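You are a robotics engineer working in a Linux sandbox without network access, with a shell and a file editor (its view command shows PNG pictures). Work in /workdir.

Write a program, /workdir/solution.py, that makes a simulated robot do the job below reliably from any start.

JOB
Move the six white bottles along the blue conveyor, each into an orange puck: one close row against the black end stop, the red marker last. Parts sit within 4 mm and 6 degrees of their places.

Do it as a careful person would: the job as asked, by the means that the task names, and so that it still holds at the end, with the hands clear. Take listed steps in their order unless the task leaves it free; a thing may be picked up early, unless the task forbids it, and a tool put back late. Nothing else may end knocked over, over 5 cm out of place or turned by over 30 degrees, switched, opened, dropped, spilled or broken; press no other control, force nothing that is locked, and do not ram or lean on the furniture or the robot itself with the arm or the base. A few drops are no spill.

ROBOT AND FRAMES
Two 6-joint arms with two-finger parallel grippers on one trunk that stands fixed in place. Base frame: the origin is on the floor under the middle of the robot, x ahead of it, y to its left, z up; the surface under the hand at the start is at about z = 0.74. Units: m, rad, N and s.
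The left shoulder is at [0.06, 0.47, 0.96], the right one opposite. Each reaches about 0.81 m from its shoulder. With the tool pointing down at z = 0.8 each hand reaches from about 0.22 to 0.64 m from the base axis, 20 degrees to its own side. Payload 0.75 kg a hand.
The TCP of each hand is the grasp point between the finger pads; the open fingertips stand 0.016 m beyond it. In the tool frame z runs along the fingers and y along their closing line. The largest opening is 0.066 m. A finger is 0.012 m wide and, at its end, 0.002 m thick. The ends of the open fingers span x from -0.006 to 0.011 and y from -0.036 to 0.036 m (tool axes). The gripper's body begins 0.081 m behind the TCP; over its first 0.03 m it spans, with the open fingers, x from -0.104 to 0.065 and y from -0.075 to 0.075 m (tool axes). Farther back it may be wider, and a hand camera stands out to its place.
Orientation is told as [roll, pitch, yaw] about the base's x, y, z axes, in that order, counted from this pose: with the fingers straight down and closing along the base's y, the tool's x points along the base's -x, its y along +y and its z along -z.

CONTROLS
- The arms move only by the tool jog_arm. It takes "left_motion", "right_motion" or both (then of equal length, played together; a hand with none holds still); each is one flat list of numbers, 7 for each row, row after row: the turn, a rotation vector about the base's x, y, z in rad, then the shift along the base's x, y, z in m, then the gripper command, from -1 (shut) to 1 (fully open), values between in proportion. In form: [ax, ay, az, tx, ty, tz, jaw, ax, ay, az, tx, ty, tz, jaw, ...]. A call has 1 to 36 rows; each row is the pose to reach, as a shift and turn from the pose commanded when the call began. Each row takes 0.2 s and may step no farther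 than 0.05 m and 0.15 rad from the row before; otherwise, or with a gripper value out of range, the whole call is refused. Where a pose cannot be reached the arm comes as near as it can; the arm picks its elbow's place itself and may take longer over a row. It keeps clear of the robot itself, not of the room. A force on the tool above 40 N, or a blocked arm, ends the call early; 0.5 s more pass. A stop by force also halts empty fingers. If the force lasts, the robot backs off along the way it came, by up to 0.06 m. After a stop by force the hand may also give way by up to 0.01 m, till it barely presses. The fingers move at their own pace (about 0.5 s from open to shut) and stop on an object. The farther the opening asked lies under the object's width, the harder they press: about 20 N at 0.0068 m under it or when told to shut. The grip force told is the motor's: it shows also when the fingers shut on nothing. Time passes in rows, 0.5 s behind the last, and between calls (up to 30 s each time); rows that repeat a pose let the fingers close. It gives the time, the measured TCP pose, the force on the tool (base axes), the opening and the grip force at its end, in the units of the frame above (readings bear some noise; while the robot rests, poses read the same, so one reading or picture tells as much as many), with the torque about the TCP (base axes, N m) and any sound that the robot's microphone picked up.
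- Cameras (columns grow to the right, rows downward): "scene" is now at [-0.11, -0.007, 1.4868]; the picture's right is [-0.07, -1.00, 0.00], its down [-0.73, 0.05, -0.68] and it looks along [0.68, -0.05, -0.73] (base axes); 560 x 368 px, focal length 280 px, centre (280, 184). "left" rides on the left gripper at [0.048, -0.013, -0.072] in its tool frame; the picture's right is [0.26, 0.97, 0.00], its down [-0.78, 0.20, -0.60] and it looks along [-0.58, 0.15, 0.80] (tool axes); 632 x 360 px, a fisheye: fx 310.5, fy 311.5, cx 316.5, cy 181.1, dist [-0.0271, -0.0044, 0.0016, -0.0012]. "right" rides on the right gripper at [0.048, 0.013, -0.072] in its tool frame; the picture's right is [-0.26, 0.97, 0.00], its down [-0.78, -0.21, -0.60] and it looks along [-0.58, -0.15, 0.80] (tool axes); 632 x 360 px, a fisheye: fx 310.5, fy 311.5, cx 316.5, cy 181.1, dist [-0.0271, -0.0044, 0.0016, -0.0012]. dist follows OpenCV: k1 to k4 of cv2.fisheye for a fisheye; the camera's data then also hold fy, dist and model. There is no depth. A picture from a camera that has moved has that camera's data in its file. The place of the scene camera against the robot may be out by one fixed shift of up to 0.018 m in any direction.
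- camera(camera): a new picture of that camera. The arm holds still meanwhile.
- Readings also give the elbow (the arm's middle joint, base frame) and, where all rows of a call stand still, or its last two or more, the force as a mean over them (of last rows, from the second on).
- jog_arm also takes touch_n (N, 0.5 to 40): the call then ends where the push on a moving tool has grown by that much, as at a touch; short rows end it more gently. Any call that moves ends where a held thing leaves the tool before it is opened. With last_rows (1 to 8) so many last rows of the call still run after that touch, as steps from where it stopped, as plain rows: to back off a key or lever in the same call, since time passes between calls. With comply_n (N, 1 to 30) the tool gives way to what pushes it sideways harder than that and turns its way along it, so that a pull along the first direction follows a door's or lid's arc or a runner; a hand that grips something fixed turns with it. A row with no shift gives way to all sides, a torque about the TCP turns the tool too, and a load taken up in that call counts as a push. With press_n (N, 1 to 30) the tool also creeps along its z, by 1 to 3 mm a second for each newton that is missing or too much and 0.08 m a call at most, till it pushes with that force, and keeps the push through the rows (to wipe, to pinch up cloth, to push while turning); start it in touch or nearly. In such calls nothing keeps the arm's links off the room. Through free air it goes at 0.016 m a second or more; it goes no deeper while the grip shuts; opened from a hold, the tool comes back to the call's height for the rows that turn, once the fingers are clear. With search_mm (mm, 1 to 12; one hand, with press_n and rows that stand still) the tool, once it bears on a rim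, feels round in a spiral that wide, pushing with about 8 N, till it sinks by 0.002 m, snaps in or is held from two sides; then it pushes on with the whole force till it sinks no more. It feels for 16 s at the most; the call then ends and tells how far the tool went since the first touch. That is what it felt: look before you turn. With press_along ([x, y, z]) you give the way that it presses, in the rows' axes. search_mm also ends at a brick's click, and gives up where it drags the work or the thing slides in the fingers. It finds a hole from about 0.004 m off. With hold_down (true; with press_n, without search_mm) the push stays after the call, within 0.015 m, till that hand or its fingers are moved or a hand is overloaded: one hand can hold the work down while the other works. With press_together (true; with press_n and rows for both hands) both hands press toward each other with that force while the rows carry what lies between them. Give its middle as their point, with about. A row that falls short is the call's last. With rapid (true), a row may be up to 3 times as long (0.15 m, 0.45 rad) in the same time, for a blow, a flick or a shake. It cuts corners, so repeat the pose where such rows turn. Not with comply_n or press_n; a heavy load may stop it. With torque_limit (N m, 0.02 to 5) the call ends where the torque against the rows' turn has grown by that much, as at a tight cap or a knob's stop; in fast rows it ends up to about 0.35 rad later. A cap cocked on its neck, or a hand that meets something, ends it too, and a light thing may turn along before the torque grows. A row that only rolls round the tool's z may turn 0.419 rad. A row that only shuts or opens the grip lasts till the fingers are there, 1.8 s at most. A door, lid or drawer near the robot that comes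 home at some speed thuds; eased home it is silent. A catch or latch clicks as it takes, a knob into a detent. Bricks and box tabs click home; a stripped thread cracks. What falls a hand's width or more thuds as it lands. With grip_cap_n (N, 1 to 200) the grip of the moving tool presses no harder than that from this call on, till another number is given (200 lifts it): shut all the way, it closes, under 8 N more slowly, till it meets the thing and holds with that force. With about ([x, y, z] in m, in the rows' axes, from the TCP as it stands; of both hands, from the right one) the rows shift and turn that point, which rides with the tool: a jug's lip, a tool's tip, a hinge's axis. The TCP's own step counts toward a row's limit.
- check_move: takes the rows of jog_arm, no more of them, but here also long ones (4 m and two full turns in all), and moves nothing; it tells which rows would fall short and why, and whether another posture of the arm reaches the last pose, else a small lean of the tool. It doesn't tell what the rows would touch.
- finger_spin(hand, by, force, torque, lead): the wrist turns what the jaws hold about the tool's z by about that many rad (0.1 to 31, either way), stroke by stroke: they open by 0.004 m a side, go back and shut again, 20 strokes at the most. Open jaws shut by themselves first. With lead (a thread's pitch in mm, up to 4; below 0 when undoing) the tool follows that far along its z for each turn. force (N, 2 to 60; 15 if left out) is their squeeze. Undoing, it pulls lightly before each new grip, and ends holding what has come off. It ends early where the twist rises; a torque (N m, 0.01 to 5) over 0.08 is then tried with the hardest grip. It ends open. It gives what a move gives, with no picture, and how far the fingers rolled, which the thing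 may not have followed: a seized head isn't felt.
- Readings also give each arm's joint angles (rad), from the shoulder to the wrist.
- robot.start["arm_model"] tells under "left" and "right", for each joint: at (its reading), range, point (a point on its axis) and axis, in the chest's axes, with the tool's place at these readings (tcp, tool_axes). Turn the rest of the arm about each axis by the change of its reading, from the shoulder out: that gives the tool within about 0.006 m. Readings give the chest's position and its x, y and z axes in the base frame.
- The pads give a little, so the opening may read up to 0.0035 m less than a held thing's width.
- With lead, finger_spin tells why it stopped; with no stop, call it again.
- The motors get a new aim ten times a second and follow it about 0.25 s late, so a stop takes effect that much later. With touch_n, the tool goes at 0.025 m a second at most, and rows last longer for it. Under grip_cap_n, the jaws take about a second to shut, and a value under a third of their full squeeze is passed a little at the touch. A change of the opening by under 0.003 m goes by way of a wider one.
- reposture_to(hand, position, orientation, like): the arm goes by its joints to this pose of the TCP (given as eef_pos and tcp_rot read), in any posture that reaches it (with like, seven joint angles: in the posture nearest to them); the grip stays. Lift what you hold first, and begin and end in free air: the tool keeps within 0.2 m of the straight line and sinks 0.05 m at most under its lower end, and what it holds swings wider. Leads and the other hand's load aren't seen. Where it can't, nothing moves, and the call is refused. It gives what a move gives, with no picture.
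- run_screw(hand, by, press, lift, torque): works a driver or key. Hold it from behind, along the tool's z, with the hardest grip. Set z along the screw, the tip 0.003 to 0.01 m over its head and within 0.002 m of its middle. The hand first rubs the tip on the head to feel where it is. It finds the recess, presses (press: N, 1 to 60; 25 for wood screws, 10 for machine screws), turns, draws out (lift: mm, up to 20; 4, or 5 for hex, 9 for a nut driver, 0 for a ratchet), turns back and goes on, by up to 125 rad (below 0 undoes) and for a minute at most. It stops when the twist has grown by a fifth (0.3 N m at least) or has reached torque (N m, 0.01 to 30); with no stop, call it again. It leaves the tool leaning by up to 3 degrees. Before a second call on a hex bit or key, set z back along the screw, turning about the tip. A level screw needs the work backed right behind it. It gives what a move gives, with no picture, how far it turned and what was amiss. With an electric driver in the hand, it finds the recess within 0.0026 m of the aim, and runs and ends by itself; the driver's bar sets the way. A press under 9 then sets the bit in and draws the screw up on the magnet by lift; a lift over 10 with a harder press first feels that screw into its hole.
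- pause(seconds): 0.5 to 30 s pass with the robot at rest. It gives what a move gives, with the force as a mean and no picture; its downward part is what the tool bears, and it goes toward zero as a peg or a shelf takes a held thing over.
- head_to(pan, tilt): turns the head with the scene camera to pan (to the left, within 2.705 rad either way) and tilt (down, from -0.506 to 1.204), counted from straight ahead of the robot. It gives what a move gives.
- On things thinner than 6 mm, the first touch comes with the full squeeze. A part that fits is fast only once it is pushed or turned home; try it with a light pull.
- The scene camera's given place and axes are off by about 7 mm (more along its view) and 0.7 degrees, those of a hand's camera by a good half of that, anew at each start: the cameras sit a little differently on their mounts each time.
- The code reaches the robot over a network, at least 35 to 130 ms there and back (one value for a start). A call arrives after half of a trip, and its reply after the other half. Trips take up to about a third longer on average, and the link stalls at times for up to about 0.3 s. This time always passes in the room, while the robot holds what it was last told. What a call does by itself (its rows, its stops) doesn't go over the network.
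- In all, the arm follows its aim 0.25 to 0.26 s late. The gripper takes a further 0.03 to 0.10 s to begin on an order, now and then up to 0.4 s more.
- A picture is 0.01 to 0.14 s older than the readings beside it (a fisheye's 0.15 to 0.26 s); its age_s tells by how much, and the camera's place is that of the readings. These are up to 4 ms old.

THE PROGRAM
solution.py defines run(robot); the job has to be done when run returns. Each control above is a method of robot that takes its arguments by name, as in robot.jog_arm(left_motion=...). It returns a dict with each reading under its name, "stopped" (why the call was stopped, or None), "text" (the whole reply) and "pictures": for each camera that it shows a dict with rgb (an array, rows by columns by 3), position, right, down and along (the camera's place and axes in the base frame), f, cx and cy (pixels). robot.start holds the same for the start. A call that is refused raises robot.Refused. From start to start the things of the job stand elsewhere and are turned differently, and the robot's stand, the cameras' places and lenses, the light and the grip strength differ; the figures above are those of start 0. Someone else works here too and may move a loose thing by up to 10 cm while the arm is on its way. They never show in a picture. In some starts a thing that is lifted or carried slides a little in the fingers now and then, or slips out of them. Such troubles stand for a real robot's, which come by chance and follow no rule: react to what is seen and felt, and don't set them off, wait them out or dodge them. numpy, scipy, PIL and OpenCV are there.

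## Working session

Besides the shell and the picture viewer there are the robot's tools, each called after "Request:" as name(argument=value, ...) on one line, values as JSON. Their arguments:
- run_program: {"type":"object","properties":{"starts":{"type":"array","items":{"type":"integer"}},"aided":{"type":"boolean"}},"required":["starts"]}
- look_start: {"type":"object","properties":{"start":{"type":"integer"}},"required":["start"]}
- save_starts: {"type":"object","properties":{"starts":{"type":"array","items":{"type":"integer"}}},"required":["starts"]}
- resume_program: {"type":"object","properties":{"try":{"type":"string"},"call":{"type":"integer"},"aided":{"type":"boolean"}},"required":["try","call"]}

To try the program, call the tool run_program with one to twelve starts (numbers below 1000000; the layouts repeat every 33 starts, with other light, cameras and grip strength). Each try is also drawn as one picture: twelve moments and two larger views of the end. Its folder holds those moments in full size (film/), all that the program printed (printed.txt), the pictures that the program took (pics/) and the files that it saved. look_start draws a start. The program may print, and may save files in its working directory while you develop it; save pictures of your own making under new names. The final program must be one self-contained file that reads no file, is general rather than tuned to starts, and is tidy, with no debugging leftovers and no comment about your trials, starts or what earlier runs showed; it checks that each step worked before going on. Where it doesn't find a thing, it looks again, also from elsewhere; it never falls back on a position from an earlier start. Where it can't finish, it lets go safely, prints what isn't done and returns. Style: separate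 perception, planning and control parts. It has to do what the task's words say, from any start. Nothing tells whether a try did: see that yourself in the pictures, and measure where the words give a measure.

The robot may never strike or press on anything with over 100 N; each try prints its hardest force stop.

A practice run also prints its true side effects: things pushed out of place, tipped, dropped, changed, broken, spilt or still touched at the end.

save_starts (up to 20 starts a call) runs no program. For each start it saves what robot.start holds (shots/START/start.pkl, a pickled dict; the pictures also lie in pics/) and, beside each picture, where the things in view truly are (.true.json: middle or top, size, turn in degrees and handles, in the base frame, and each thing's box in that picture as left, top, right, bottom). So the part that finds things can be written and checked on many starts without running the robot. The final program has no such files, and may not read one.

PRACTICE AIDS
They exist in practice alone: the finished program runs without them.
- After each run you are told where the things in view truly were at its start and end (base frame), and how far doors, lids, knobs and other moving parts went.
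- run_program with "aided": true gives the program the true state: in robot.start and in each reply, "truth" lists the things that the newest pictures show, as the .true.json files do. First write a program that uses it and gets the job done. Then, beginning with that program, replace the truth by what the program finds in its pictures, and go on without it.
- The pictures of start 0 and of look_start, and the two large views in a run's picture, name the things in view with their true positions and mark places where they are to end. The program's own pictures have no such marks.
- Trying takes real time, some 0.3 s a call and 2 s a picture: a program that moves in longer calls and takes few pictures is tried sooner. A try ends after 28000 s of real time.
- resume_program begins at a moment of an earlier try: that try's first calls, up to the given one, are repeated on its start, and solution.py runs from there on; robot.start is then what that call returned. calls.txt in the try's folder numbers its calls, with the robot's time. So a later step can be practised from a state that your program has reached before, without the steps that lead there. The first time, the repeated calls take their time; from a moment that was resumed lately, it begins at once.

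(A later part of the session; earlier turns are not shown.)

```bash
cd /workdir && ls && wc -l src/*.py && cat build.sh
```

```text
W.npy
__pycache__
an1.py
an2.py
an3.py
an4.py
an5.py
an6.py
an7.py
an8.py
build.sh
devlog.py
dv.py
e1.py
e2.py
e3.py
e4.py
e5.py
e6.py
ed.py
exp1.py
exp2.py
exp3.py
exp4.py
exp5.py
exp6.py
exp7.py
exp8.py
exp9.py
geo.py
jl.py
pics
runs
shots
snap.py
solution.py
src
src_008
src_009
src_012
src_015pre
src_016
src_021
start0
summ.py
t1.py
t10.py
t11.py
t12.py
t13.py
t14.py
t15.py
t16.py
t17.py
t18.py
t19.py
t2.py
t20.py
t21.py
t22.py
t23.py
t24.py
t25.py
t26.py
t27.py
t28.py
t29.py
t3.py
t30.py
t31.py
t32.py
t33.py
t34.py
t4.py
t5.py
t6.py
t7.py
t8.py
t9.py
tj.py
tr.py
v
   219 src/a_model.py
   895 src/b_percep.py
   373 src/c_plan.py
   346 src/d_ctrl.py
   244 src/e_job.py
  2077 total
cd /workdir; if [ "$1" = final ]; then cat src/[a-e]_*.py > solution.py; else cat src/[a-e]_*.py devlog.py > solution.py; fi; python3 -m py_compile solution.py; wc -l solution.py
```

```bash
cd /workdir && cat src/a_model.py && cat src/e_job.py
```

```text
"""Build a close row of bottles in pucks against the conveyor's end stop, the red marker last."""
from collections import Counter, namedtuple
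from functools import partial

import cv2
import numpy as np
from scipy.ndimage import gaussian_filter1d, map_coordinates
from scipy.spatial import ConvexHull
from scipy.spatial.transform import Rotation

# ======================================================================================
# Geometry: poses, the arms' kinematics and the shapes of the things
# ======================================================================================

HANDS = ("right", "left")
UP = np.array([0.0, 0.0, 1.0])


def turn(vector):
    return cv2.Rodrigues(np.asarray(vector, float))[0]


def turn_vector(matrix):
    return Rotation.from_matrix(matrix).as_rotvec()


def turn_onto(a, b):
    """The least turn that takes one unit vector to another."""
    axis = np.cross(a, b)
    return turn(unit(axis) * np.arctan2(length(axis), a @ b))


def about_y(angle):
    c, s = np.cos(angle), np.sin(angle)
    return np.array([[c, 0, s], [0, 1, 0], [-s, 0, c]])


def about_z(angle):
    c, s = np.cos(angle), np.sin(angle)
    return np.array([[c, -s, 0], [s, c, 0], [0, 0, 1]])


def length(vector):
    return np.linalg.norm(vector, axis=-1)


def sideways(vector):
    return length(vector[..., :2])


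def unit(vector):
    return vector / np.maximum(length(vector), 1e-12)[..., None]


def spread_out(points, gap):
    """The points in their order, without those that lie within the gap of one that is kept."""
    kept = []
    for point in points:
        if all(length(point - other) > gap for other in kept):
            kept.append(point)
    return kept


class Pose:
    """A rigid placement. `a @ b` chains poses, `a @ points` carries points."""

    def __init__(self, p=(0, 0, 0), R=None):
        self.p = np.array(p, float)
        self.R = np.eye(3) if R is None else R

    def __matmul__(self, other):
        if isinstance(other, Pose):
            return Pose(self.p + self.R @ other.p, self.R @ other.R)
        return np.asarray(other, float) @ self.R.T + self.p

    def inverse(self):
        return Pose(-self.R.T @ self.p, self.R.T)

    def shifted(self, shift):
        return Pose(self.p + shift, self.R)

    def turned(self, vector, pivot):
        rotation = turn(vector)
        return Pose(pivot + rotation @ (self.p - pivot), rotation @ self.R)

    def toward(self, other, share):
        return Pose(self.p + share * (other.p - self.p), turn(share * self.turn_to(other)) @ self.R)

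    def turn_to(self, other):
        return turn_vector(other.R @ self.R.T)

    def lean(self):
        return float(np.arccos(np.clip(self.R[2, 2], -1, 1)))


def along_axis(point, axis):
    """A pose at the point whose z runs along the axis."""
    x = unit(np.cross(axis, np.eye(3)[np.argmin(np.abs(axis))]))
    return Pose(point, np.column_stack([x, np.cross(axis, x), axis]))


class Solid:
    """A convex body, for telling what hides what."""

    def __init__(self, corners):
        self.planes = np.unique(ConvexHull(corners).equations.round(7), axis=0)

    def blocks(self, eye, points):
        """Which of the sight lines from the eye to the points pass through the body."""
        slope = (points - eye) @ self.planes[:, :3].T
        reach = -(self.planes[:, :3] @ eye + self.planes[:, 3]) / np.where(slope == 0, 1e-12, slope)
        enter = np.where(slope < 0, reach, 0.0).max(axis=1)
        return enter < np.where(slope >= 0, reach, 1.0).min(axis=1).clip(max=1.0)


def box_corners(xs, ys, zs):
    return np.array([(x, y, z) for x in xs for y in ys for z in zs])


def ring(radius, z, angles):
    return np.stack([radius * np.cos(angles), radius * np.sin(angles), np.full(np.shape(angles), z)], -1)


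def prism(radius, low, high):
    angles = np.linspace(0, 2 * np.pi, 12, endpoint=False)
    return Solid(np.vstack([ring(radius, low, angles), ring(radius, high, angles)]))


SHOULDER = {"left": np.array([0.06, 0.47, 0.96]), "right": np.array([0.06, -0.47, 0.96])}
UPPER_ARM = np.array([0.05955, 0.0, 0.3])
FOREARM = 0.3
WRIST_TO_TCP = 0.19974
ELBOW_OFFSET = np.arctan2(UPPER_ARM[0], UPPER_ARM[2])
TOOL_DOWN = np.diag([-1.0, 1.0, -1.0])
MAX_OPENING = 0.066


def links(hand, q):
    """Poses of the upper arm, the forearm and the tool."""
    upper = Pose(SHOULDER[hand], about_z(q[0]) @ about_y(q[1]))
    fore = Pose(upper @ UPPER_ARM, upper.R @ about_y(q[2]))
    R = fore.R @ about_z(q[3]) @ about_y(q[4]) @ about_z(q[5])
    return upper, fore, Pose(fore.p + FOREARM * fore.R[:, 2] + WRIST_TO_TCP * R[:, 2], R)


def forward(hand, q):
    return links(hand, q)[2]


def inverse(hand, tool, longest=1.0):
    """Joint angles with the elbow up. The wrist is drawn in level to keep within the longest span."""
    wrist = tool.p - WRIST_TO_TCP * tool.R[:, 2] - SHOULDER[hand]
    wrist[:2] *= min(1.0, np.sqrt(max(longest ** 2 - wrist[2] ** 2, 0.01)) / sideways(wrist))
    span, upper = length(wrist), length(UPPER_ARM)
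    lift = np.arccos(np.clip((upper ** 2 + span ** 2 - FOREARM ** 2) / (2 * upper * span), -1, 1))
    bend = np.arccos(np.clip((span ** 2 - upper ** 2 - FOREARM ** 2) / (2 * upper * FOREARM), -1, 1))
    q0 = np.arctan2(wrist[1], wrist[0])
    q1 = np.arctan2(length(wrist[:2]), wrist[2]) - lift - ELBOW_OFFSET
    q2 = bend + ELBOW_OFFSET
    M = (about_z(q0) @ about_y(q1 + q2)).T @ tool.R
    return np.array([q0, q1, q2, np.arctan2(M[1, 2], M[0, 2]), np.arccos(np.clip(M[2, 2], -1, 1)),
                     np.arctan2(M[2, 1], -M[2, 0])])


def tool_axes(heading, tilt):
    """Fingers closing level; they point down, swung out by tilt toward the heading."""
    return about_z(heading) @ about_y(-tilt) @ TOOL_DOWN


def read_tool(reply, hand):
    R = Rotation.from_euler("xyz", reply[hand + "_tcp_rot"]).as_matrix() @ TOOL_DOWN
    return Pose(reply[hand + "_eef_pos"], R)


# The finger on the tool's +y side, y counted from half the opening.
PAD = np.array([0.0029, 0.0, 0.011])
FINGER_BACK = np.array([[-0.0021, -0.0003, 0.016], [-0.0244, 0.0055, -0.05]])
FINGER_END = np.array([[-0.0021, -0.0003, 0.016], [0.0078, -0.0003, 0.016]])
FINGER_FRONT = np.array([[0.0078, 0.0007, 0.016], [0.0195, 0.0235, -0.04]])
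FINGER_CORNERS = np.vstack([box_corners((-0.003, 0.009), (-0.001, 0.002), (0.0165,)),
                            box_corners((-0.025, 0.021), (0.004, 0.025), (-0.04,))])
KNUCKLE_CORNERS = np.vstack([box_corners((-0.025, 0.022), (0.003, 0.032), (-0.036,)),
                             box_corners((-0.028, 0.028), (0.004, 0.034), (-0.046, -0.08))])
BODY_CORNERS = box_corners((-0.104, 0.065), (-0.075, 0.075), (-0.081, -0.111))

WRIST_RADIUS = 0.08
PLATFORM_FRONT, PLATFORM_TOP = 0.19, 0.84

TABLE_Z = 0.74
BELT_Z = 0.802
BELT_LENGTH = 0.82
BELT_HALF_WIDTH = 0.028
FRAME_HALF_WIDTH = 0.036
RAIL_INNER, RAIL_OUTER, RAIL_FOOT, RAIL_TOP = 0.027, 0.0325, 0.004, 0.013
STOP_THICKNESS, STOP_GAP, STOP_HEIGHT = 0.012, 0.0035, 0.0352

PUCK_RADIUS, PUCK_HOLE, PUCK_HEIGHT, PUCK_FLOOR = 0.025, 0.0185, 0.028, 0.006
BOTTLE_RADIUS, LABEL_LOW, LABEL_HIGH = 0.0175, 0.0075, 0.0683
CAP_RADIUS, CAP_LOW, BOTTLE_HEIGHT = 0.014, 0.0817, 0.0964
STEM_RADIUS, MARKER_HEIGHT = 0.012, 0.096
BOTTLES = 6

# Each kind of thing as a stack of cylinders: radius, foot, top.
SHAPES = {
    "puck": [(PUCK_RADIUS, 0.0, PUCK_HEIGHT)],
    "bottle": [(BOTTLE_RADIUS, 0.0, LABEL_HIGH), (CAP_RADIUS, CAP_LOW, BOTTLE_HEIGHT)],
    "marker": [(PUCK_RADIUS, 0.0, PUCK_HEIGHT), (STEM_RADIUS, PUCK_HEIGHT, MARKER_HEIGHT)],
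}
HEIGHT = {kind: shape[-1][2] for kind, shape in SHAPES.items()}


def lowest(kind, foot, axis):
    """The height of a thing's lowest point."""
    return foot[..., 2] + np.min([z * axis[..., 2] - radius * sideways(axis) for radius, *ends in SHAPES[kind] for z in ends], axis=0)


def slot(index):
    """How far upstream of the stop the middle of a piece of the close row lies, with a hair's gap before each."""
    return PUCK_RADIUS + 0.0008 + index * (2 * PUCK_RADIUS + 0.00035)


# ======================================================================================
# The job
# ======================================================================================

BATCH = 3
JOB_TOLERANCE = 0.004
PLACE_TOLERANCE = 0.0025
PUCK_SHORTFALLS = (0.0015, 0.01, 0.02, 0.03, 0.045)
MAX_STEPS = 90
MAX_REPEATS = 5
MAX_CORRECTIONS = 4
HEAD_POSES = ((0.0, 0.8), (0.0, 0.95), (0.25, 0.7), (-0.25, 0.7))


class Job:
    """Decides each next carry from how things stand, so that it can go on after any trouble."""

    def __init__(self, robot):
        self.robot, self.hands = robot, Hands(robot)
        self.world = self.hands.world
        self.corrections, self.sought = 0, set()
        self.surveyed = self.checked = False

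    def lane(self, thing):
        return self.world.lane(self.world.pose(thing).p)

    def on_belt(self, things):
        standing = [thing for thing in self.world.standing() if thing in things and self.lane(thing)[2] > -0.02]
        return sorted(standing, key=lambda thing: self.lane(thing)[1])

    def row(self):
        """The pucks that stand in line behind the stop."""
        pucks = self.on_belt(self.world.pucks)
        return [puck for index, puck in enumerate(pucks) if self.lane(puck)[1] < slot(index) + 0.07]

    def misplacement(self, thing, index):
        return sideways(self.lane(thing) - (0.0, slot(index), 0.0))

    # Looking.

    def survey(self):
        hands, world = self.hands, self.world
        for pan, tilt in HEAD_POSES:
            if world.belt.base is None:
                hands.overview(pan, tilt)
        if world.belt.base is None:
            raise Trouble("the conveyor is not to be seen")
        belt = world.pose(world.belt)
        middle = np.array([belt.p[0] - 0.13, 0.04, TABLE_Z])
        for hand, side, own_end in (("left", 1, (belt @ (-0.03, 0.66, 0.0), 0.5, 0.24)), ("right", -1, (belt @ (0.0, 0.03, 0.0), -1.2, 0.2))):
            for along, swing in ((0.04, -0.4), (0.0, 0.2), (0.15, -0.8), (-0.08, -0.2)):
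                if hand not in world.aligned:
                    hands.view(hand, middle + (0, side * along, 0), side * swing, 0.28)
            if hand not in world.aligned:
                raise Trouble(f"the {hand} camera and the scene camera do not agree")
            hands.view(hand, *own_end)
        self.surveyed = True

    def viewpoints(self, thing):
        """Where to look for a thing: where it was, with the head (None), all over; and close by once it is glimpsed."""
        world, belt = self.world, self.world.pose(self.world.belt)
        last_seen = [(world.middle(thing), swing, 0.26) for swing in (0.5, -0.7) if thing.base is not None]
        lane = [(belt @ (0.0, along, 0.03), 0.0, 0.24) for along in (0.75, 0.55, 0.3, 0.1)]
        table = [(belt @ (-0.17, along, TABLE_Z - BELT_Z), 0.0, 0.3) for along in (0.0, 0.2, 0.4, 0.6, 0.8)]
        close_swings = [0.0, -0.8, 0.8, -1.3, 1.3]
        for view in last_seen + [None] + lane + table:
            while thing.base is not None and not thing.missing and close_swings:
                yield world.middle(thing), close_swings.pop(0), 0.17
            yield view

    def search(self):
        """Look for each thing that is unaccounted for, unless that has been in vain."""
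        hands, world = self.hands, self.world
        self.sought = {thing for thing in self.sought if thing.unaccounted()}
        for thing in world.things:
            for view in self.viewpoints(thing):
                if thing in self.sought or not thing.unaccounted():
                    break
                if view is None:
                    hands.overview()
                    continue
                picture = hands.view(nearer_hand(view[0]), *view)
                if picture and thing.base is not None and thing.unaccounted():
                    world.locate(thing, hands.active, picture)
            else:
                self.sought.add(thing)

    def check_row(self):
        """Measure the finished row afresh."""
        world = self.world
        for thing in self.on_belt(world.things):
            world.doubt(thing, sliding(0.001))
        for index in (5.5, 3.5, 1.5, 0):
            self.hands.view("right", world.pose(world.belt) @ (0.0, slot(index), 0.04), -0.3, 0.17)
        self.checked = True

    # Carrying.

    def bring(self, thing, sites):
        """Carry a thing to one of the sites, or half way for the other hand."""
        carry = plan_route(self.world, thing, sites)
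        if carry is None:
            raise Trouble(f"{thing.name} is out of reach")
        self.checked = False
        self.hands.pick(thing, carry.hand, carry.source)
        self.hands.set_down(thing, carry.site, carry.target)

    def stand_up(self, thing):
        carry = plan_righting(self.world, thing)
        if carry is None:
            self.world.distrust(thing)
            raise Trouble(f"{thing.name} has fallen out of reach")
        self.checked = False
        self.hands.pick(thing, carry.hand, carry.source)
        self.hands.lift(thing)
        self.hands.set_down(thing, carry.site, carry.target)

    def spare(self, things, used):
        """The next of these things to take: one in the row's way, else from the table, and as near the stop as may be."""
        def rank(thing):
            _, along, height = self.lane(thing)
            place = 1 if height < -0.02 else 0 if along < slot(BOTTLES + 2) else 2
            return thing.upset, place, length(self.world.pose(thing).p - SHOULDER["right"])

        free = [thing for thing in self.world.standing() if thing in things and thing not in used]
        if not free:
            self.sought.clear()
            raise Trouble(f"a {things[0].kind} is not to be found")
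        return min(free, key=rank)

    def step(self):
        """Do the next piece of the job, three pucks and three bottles at a time. False once none is left."""
        world, row = self.world, self.row()
        bottles = [world.bottle_in(puck) for puck in row]
        empty = [puck for puck, bottle in zip(row, bottles) if not bottle]
        fallen = [thing for thing in world.things if thing.fallen]
        if fallen:
            self.stand_up(fallen[0])
        elif len(row) < min(BOTTLES, (len(row) - len(empty)) // BATCH * BATCH + BATCH):
            self.bring(self.spare(world.pucks, row), row_sites(world, row, PUCK_SHORTFALLS))
        elif empty:
            self.bring(self.spare(world.bottles, bottles), [puck_site(world, row, empty[0])])
        elif not self.on_belt([world.marker]) or self.misplacement(world.marker, BOTTLES) > 0.02:
            self.bring(self.spare([world.marker], []), row_sites(world, row, (0.0,)))
        elif not self.checked:
            self.check_row()
        else:
            return self.correct(row, bottles)
        return True

    def correct(self, row, bottles):
        """Shift a piece of the finished row that is off its place. False if none is, or it is no use trying again."""
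        world = self.world
        pieces = [*zip(row, bottles), (world.marker, world.marker)]
        off = [index for index, piece in enumerate(pieces) if any(self.misplacement(part, index) > PLACE_TOLERANCE for part in piece)]
        if not off or self.corrections == MAX_CORRECTIONS:
            return False
        self.corrections += 1
        crowded = [index for index in off if self.lane(pieces[index][0])[1] < slot(index)]
        index = crowded[-1] if crowded else off[0]
        thing = pieces[index][1]
        site = puck_site(world, row, row[index]) if index < BOTTLES else row_sites(world, row, (0.0,))[0]
        shift = plan_shift(world, thing, site)
        if shift is None:
            raise Trouble(f"{thing.name} is out of reach")
        self.checked = False
        self.hands.pick(thing, shift.hand, shift.source)
        self.hands.slide_home(thing, site, shift.target)
        self.hands.release(thing, site)
        return True

    # The course of the job.

    def recover(self):
        if self.hands.active:
            self.hands.get_clear()
        if self.world.load():
            self.hands.put_away()

    def work(self):
        """Take step after step until the job is done or the same trouble keeps coming back."""
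        troubles, troubled = Counter(), False
        for _ in range(MAX_STEPS):
            try:
                if troubled:
                    self.recover()
                troubled = False
                if not self.surveyed:
                    self.survey()
                self.search()
                if not self.step():
                    return
            except Trouble as trouble:
                print(f"Trouble: {trouble}")
                troubled = True
                troubles[str(trouble)] += 1
                if self.hands.active:
                    self.world.snags.append(self.world.tool(self.hands.active))
                if troubles[str(trouble)] == MAX_REPEATS:
                    return

    def wind_down(self):
        """Leave nothing in the fingers, and take the hands away."""
        for _ in range(MAX_REPEATS):
            try:
                if self.hands.active and (self.world.load() or not self.checked):
                    self.hands.get_clear()
                if self.world.load():
                    self.hands.let_go()
                self.hands.park()
                return
            except Trouble as trouble:
                print(f"Trouble: {trouble}")
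                self.checked = False

    def undone(self):
        """What is left of the job, in words."""
        if not self.surveyed:
            return ["the row is not begun"]
        world, row, left = self.world, self.row(), []
        for index, puck in enumerate(row + [None] * (BOTTLES - len(row))):
            if puck is None or not world.bottle_in(puck):
                left.append(f"place {index + 1} has no {'bottle' if puck else 'puck'}")
            elif max(self.misplacement(part, index) for part in (puck, world.bottle_in(puck))) > JOB_TOLERANCE:
                left.append(f"the bottle of place {index + 1} is off its place")
        if not self.on_belt([world.marker]) or self.misplacement(world.marker, BOTTLES) > JOB_TOLERANCE:
            left.append("the marker does not close the row")
        return left + [f"{thing.name} has fallen" for thing in world.things if thing.fallen]

    def run(self):
        for hand in HANDS:
            self.world.observe_fingers(hand, Picture(self.robot.start["pictures"][hand]))
        try:
            self.work()
        finally:
            self.wind_down()
        left = self.undone()
        print("Not done: " + "; ".join(left) + "." if left else "Done: six bottles in pucks and the marker stand in a close row.")


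def run(robot):
    Job(robot).run()
```

```bash
cd /workdir && cat src/d_ctrl.py
```

```text
# ======================================================================================
# Control: moving soft arms precisely, and the skills built on that
# ======================================================================================


class Trouble(Exception):
    """A step did not work; the job takes stock and goes on from what it finds."""


def droop(hand, joints, loaded):
    """How far each joint sags under gravity, and how far friction makes it trail its aim."""
    _, fore, tool = links(hand, joints)
    outward = about_z(joints[0])[:, 0]
    wrist = tool.p - WRIST_TO_TCP * tool.R[:, 2]
    elbow_out, wrist_out, tool_out = (np.array([fore.p, wrist, tool.p]) - SHOULDER[hand]) @ outward
    torque = np.cross(tool.p - wrist, -UP)
    load = 0.0035 * loaded
    sag = np.array([0.0, 0.0163 * elbow_out + 0.0192 * wrist_out + (0.0158 + load) * tool_out,
                    0.0295 * (wrist_out - elbow_out) + (0.0046 + load) * (tool_out - elbow_out),
                    0.045 * torque @ fore.R[:, 2], 0.037 * torque @ (fore.R @ about_z(joints[3]))[:, 1], 0.0])
    return sag, np.array([0.0046, 0.62 * abs(sag[1]), 0.008, 0.002, 0.0016, 0.0044])


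class Arm:
    """Drives one arm so that its tool truly gets to the poses asked, in spite of sag and friction."""

    def __init__(self, robot, world, hand, referenced):
        self.robot, self.world, self.hand = robot, world, hand
        self.aim, self.referenced = None, referenced
        self.opening = self.free_opening = MAX_OPENING

    @property
    def tool(self):
        return self.world.tool(self.hand)

    @property
    def joints(self):
        return self.world.joints[self.hand]

    def call(self, control, **arguments):
        """Use a control. A move that is cut short leaves the commanded poses of both arms in doubt."""
        try:
            reply = getattr(self.robot, control)(**arguments)
        except self.robot.Refused as refusal:
            raise Trouble(f"a move of the {self.hand} arm was refused: {refusal}") from None
        self.world.note(reply)
        if reply["stopped"] or any("out of reach" in key for key in reply):
            self.aim = self.aim_for(self.joints)
            self.referenced.clear()
            raise Trouble(f"the {self.hand} arm {reply['stopped'] or 'fell short'}")

    def reposture(self, pose):
        """Go by the joints to a pose as the motors read it; afterwards the commanded pose is known."""
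        angles = Rotation.from_matrix(pose.R @ TOOL_DOWN).as_euler("xyz")
        self.call("reposture_to", hand=self.hand, position=pose.p.tolist(), orientation=angles.tolist(),
                  like=np.insert(inverse(self.hand, pose), 2, 0.0).tolist())
        self.aim = pose
        self.referenced.add(self.hand)

    def reference(self):
        """Make sure that the commanded pose is known."""
        if self.hand not in self.referenced:
            self.reposture(self.aim_for(self.joints).shifted(UP * 0.01))

    def aim_for(self, joints, way=0.0):
        """The command that brings the joints to these readings, each coming the way given."""
        sag, play = droop(self.hand, joints, any(thing.holder == self.hand for thing in self.world.things))
        return forward(self.hand, joints - sag + play * way)

    def send(self, aims):
        steps, last = [], self.aim
        for aim in aims:
            steps += straight(last, aim, 0.036)
            last = aim
        for first in range(0, len(steps), 36):
            part = steps[first:first + 36]
            rows = [np.r_[self.aim.turn_to(aim), aim.p - self.aim.p, 2 * self.opening / MAX_OPENING - 1] for aim in part]
            self.call("jog_arm", **{self.hand + "_motion": np.concatenate(rows).tolist()})
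            self.aim = part[-1]

    def steer(self, course):
        """Take the joints through the readings given, leading each by its friction."""
        aims, last, way = [], self.joints, np.zeros(6)
        for joints in course:
            moving = np.abs(joints - last) > 0.0015
            way[moving] = np.sign(joints - last)[moving]
            last = np.where(moving, joints, last)
            aims.append(self.aim_for(joints, way))
        self.send(aims + aims[-1:])

    def follow(self, poses):
        self.steer([self.world.joints_for(self.hand, pose, LONGEST_SPAN) for pose in poses])

    def move(self, *corners, step=0.012):
        """Go straight through the poses given."""
        self.follow(resampled([self.tool, *corners], step))

    def travel(self, goal, load=None):
        """Go to the goal over whatever lies between."""
        self.follow(transit(self.world, self.hand, goal, load))

    def swing(self, point, shift):
        """Shift a point of the tool a little sideways by the wrist alone, whose joints answer the most finely."""
        wrist, weights, here = np.eye(6)[3:5], np.array([1.0, 1.0, 0.4]), self.tool @ point
        slopes = 1e5 * weights * [self.world.tool_at(self.hand, self.joints + 1e-5 * axis) @ point - here for axis in wrist]
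        change = np.linalg.solve(slopes @ slopes.T + 0.03 ** 2 * np.eye(2), slopes @ (weights * shift))
        self.steer([self.joints + change @ wrist])

    def settle(self, goal, point, tolerance, height_tolerance):
        """Nudge a point of the tool to where the goal has it. Gives what is left."""
        for attempt in range(4):
            error = goal @ point - self.tool @ point
            if abs(error[2]) > height_tolerance or sideways(error) > 0.005:
                self.move(goal.shifted(np.clip(0.15 * attempt * error, -0.002, 0.002)))
            elif sideways(error) > tolerance * (1 + 0.25 * attempt):
                self.swing(point, error)
        return goal @ point - self.tool @ point

    def set_opening(self, opening):
        self.opening = min(opening, MAX_OPENING)
        self.send([self.aim] * 3)

    def holds(self, thing):
        return abs(self.world.opening[self.hand] + 0.001 - GRIP_WIDTH[thing.kind]) < 0.004


class Hands:
    """Looking, picking up and setting down, each with its checks."""

    def __init__(self, robot):
        self.robot, self.world = robot, World(robot.start)
        referenced = set()
        self.arms = {hand: Arm(robot, self.world, hand, referenced) for hand in HANDS}
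        self.active = None

    def picture(self, camera):
        return Picture(self.robot.camera(camera=camera)["pictures"][camera])

    def look(self, camera):
        picture = self.picture(camera)
        self.world.observe(camera, picture)
        return picture

    def use(self, hand):
        """Give one arm the workspace."""
        if self.active not in (None, hand):
            self.arms[self.active].travel(rest_pose(self.active))
        self.active = hand
        self.arms[hand].reference()
        return self.arms[hand]

    def park(self):
        """Take both arms out of the scene camera's view."""
        for hand in sorted(HANDS, key=lambda hand: hand != self.active):
            arm, pose = self.arms[hand], park_pose(hand)
            if arm.aim is None or self.world.belt.base is None:
                arm.reposture(pose)
            elif length(arm.tool.p - pose.p) > 0.05:
                self.active = hand
                arm.travel(pose)
        self.active = None

    def overview(self, pan=0.0, tilt=0.8):
        self.park()
        self.robot.head_to(pan=pan, tilt=tilt)
        self.robot.pause(seconds=0.5)
        self.look("scene")

    def view(self, hand, spot, swing, distance):
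        """Look at a spot with a hand's camera. Gives the picture, or None if the hand can't get there."""
        pose = plan_view(self.world, hand, spot, swing, distance)
        if pose is None:
            return None
        self.use(hand).travel(pose)
        return self.look(hand)

    def watch(self):
        """Look with the active hand until nothing in view moves any more."""
        world = self.world
        for _ in range(4):
            before = {thing: world.pose(thing).p for thing in world.standing()}
            self.robot.pause(seconds=0.5)
            self.look(self.active)
            if all(thing in before and length(world.pose(thing).p - before[thing]) < 0.002 for thing in world.standing()):
                return

    def pick(self, thing, hand, grip):
        arm, world, kind = self.use(hand), self.world, thing.kind
        arm.opening = arm.free_opening = APPROACH_OPENING[kind]
        expected = gripping(kind, world.pose(thing).p, grip)
        arm.travel(stand_off(expected))
        self.look(hand)
        if not thing.confirmed:
            world.distrust(thing)
            raise Trouble(f"{thing.name} is not seen where it was")
        pose = world.pose(thing)
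        goal = gripping(kind, pose.p, grip._replace(lie=pose.R[:, 2]))
        if length(goal.p - expected.p) > 0.009 or length(pose.R[:, 2] - grip.lie) > 0.15:
            world.doubt(thing, sliding(0.005))
            raise Trouble(f"{thing.name} is not where it was")
        arm.move(backed_off(goal, 0.026), goal, step=0.009)
        if length(goal @ PAD - arm.tool @ PAD) > 0.008 or length(arm.settle(goal, PAD, 0.0018, 0.003)) > 0.005:
            world.distrust(thing)
            raise Trouble(f"the fingers did not get round {thing.name}")
        arm.set_opening(0.0)
        if not arm.holds(thing):
            world.distrust(thing)
            raise Trouble(f"the fingers missed {thing.name}")
        own = arm.tool.inverse() @ pose
        own = own.shifted((0, -(own @ (UP * GRIP_HEIGHT[kind]))[1], 0))
        world.attach(thing, hand, own, TUMBLED_DOUBT / 4 if thing.fallen else GRIPPING_DOUBT)

    def lift(self, thing):
        """Raise the held thing well clear and see how it hangs."""
        arm = self.arms[thing.holder]
        arm.move(arm.tool.shifted(UP * 0.06))
        self.world.observe_load(thing, self.picture(arm.hand))

    def holding(self, thing, foot, grip):
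        """The tool's pose at which the held thing has its foot there and lies as the grip wants."""
        own = self.world.own_pose(thing)
        axes = turn_onto(grip.axes @ own.R[:, 2], grip.lie) @ grip.axes
        return Pose(foot - axes @ own.p, axes)

    def hover(self, thing, site, grip):
        """Take the held thing over its site, and measure both. Whether it is seen to be there."""
        arm, world = self.arms[thing.holder], self.world
        for _ in range(3):
            arm.travel(self.holding(thing, site.foot() + UP * (site.rim + CARRY_GAP + 0.001), grip), thing)
            if not arm.holds(thing):
                raise Trouble(f"{thing.name} has left the fingers")
            world.observe_load(thing, self.picture(arm.hand))
            if not thing.confirmed:
                continue
            if (site.puck and site.puck.missing) or not world.has_room(thing, site.foot(), 0.003):
                raise Trouble(f"the place for {thing.name} has changed")
            pose = world.pose(thing)
            if sideways(pose.p - site.foot()) < 0.007 and length(pose.R[:, 2] - grip.lie) < 0.09:
                return True
        return False

    def guide(self, thing, grip, *feet, step):
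        """Take the held thing's foot through the points given."""
        self.arms[thing.holder].move(*(self.holding(thing, foot, grip) for foot in feet), step=step)

    def centre(self, thing, grip, foot):
        """Bring the held thing's foot exactly over a point."""
        self.arms[thing.holder].settle(self.holding(thing, foot, grip), self.world.own_pose(thing).p, 0.0009, 0.0035)

    def thread(self, thing, site, grip):
        """Bring the held thing's foot in below the rim round its site."""
        for offset in [np.zeros(3)] * 2 + list(ring(0.0018, 0.0, np.radians([0, 180, 90, 270]))):
            if not self.hover(thing, site, grip):
                raise Trouble(f"{thing.name} sits badly in the fingers")
            foot = site.foot() + offset
            self.guide(thing, grip, foot + UP * (site.rim + 0.005), step=0.005)
            self.centre(thing, grip, foot + UP * (site.rim + 0.005))
            self.guide(thing, grip, foot + UP * 0.35 * site.rim, step=0.003)
            if self.world.pose(thing).p[2] < foot[2] + 0.7 * site.rim:
                return
            self.world.doubt(thing, held_doubt(0.002, 0.08))
        if site.puck:
            self.world.distrust(site.puck)
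        raise Trouble(f"{thing.name} does not go in")

    def slide_home(self, thing, site, grip):
        """Slide the held thing to the site's end, just over the floor, and measure that it is there."""
        world = self.world
        start, end = world.pose(thing).p, site.end() + UP * 0.002
        self.guide(thing, grip, (*start[:2], end[2] + 0.002), end, step=0.004)
        world.push_row(site.pushed, world.pose(thing).p)
        if site.puck:
            world.nest(thing, site.puck)
        if thing.kind != "puck":
            world.observe_load(thing, self.picture(thing.holder))
        self.centre(thing, grip, site.end() + UP * 0.001)

    def set_down(self, thing, site, grip):
        """Lower the held thing at the site and leave it there."""
        if site.rim:
            self.thread(thing, site, grip)
            self.slide_home(thing, site, grip)
        else:
            self.hover(thing, site, grip)
            self.guide(thing, grip, site.foot() + UP * 0.003, step=0.005)
            self.guide(thing, grip, self.world.pose(thing).p * (1, 1, 0) + UP * (site.foot()[2] - 0.0015), step=0.005)
        self.release(thing, site)

    def release(self, thing, site):
        """Let go, draw back and see that the thing stays as it was set down."""
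        arm, world = self.arms[thing.holder], self.world
        pose, floor = world.pose(thing), site.end()[2]
        if pose.p[2] > floor + 0.008:
            raise Trouble(f"{thing.name} rests on something")
        arm.free_opening = RELEASE_OPENING[thing.kind]
        arm.set_opening(arm.free_opening)
        if pose.lean() < 0.8:
            world.put(thing, Pose((*pose.p[:2], floor)), sliding(0.002))
        else:
            world.put(thing, pose, TUMBLED_DOUBT / 2)
            thing.fallen = True
        if site.puck:
            world.nest(thing, site.puck)
        arm.move(stand_off(arm.tool))
        self.look(arm.hand)
        if not thing.confirmed:
            world.distrust(thing)
            raise Trouble(f"{thing.name} is not seen where it was set down")

    def get_clear(self):
        """Back the active hand away from whatever it has met, and see how things stand."""
        arm, world, load = self.arms[self.active], self.world, self.world.load()
        self.robot.pause(seconds=0.5)
        arm.set_opening(arm.opening)
        if load and arm.holds(load):
            arm.move(arm.tool.shifted(UP * 0.035))
        else:
            if load:
                world.lose(load)
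            arm.set_opening(max(arm.free_opening, world.opening[arm.hand]))
            arm.move(backed_off(arm.tool, 0.035))
        arm.reference()
        if not world.load():
            self.watch()

    def put_away(self):
        """Set the held thing on a free spot of the table."""
        load = self.world.load()
        axis = self.world.own_pose(load).R[:, 2]
        carry = plan_landing(self.world, load, load.holder, np.arctan2(-axis[0], -axis[2]))
        if carry is None:
            raise Trouble(f"there is no room to set {load.name} down")
        self.set_down(load, carry.site, carry.target)

    def let_go(self):
        """Lower the held thing onto whatever is under it, and leave it there."""
        load = self.world.load()
        arm, obstacles = self.arms[load.holder], Obstacles(self.world, load)
        points = np.vstack([arm.tool @ hand_points(arm.hand, MAX_OPENING), self.world.pose(load) @ load_points(load.kind)])
        drop = next(drop for drop in np.arange(0.0, 1.0, 0.002) if obstacles.clearance(points - UP * drop) < 0.001)
        arm.move(arm.tool.shifted(-UP * drop), step=0.005)
        arm.set_opening(RELEASE_OPENING[load.kind])
        self.world.lose(load)
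        arm.move(stand_off(arm.tool))
```

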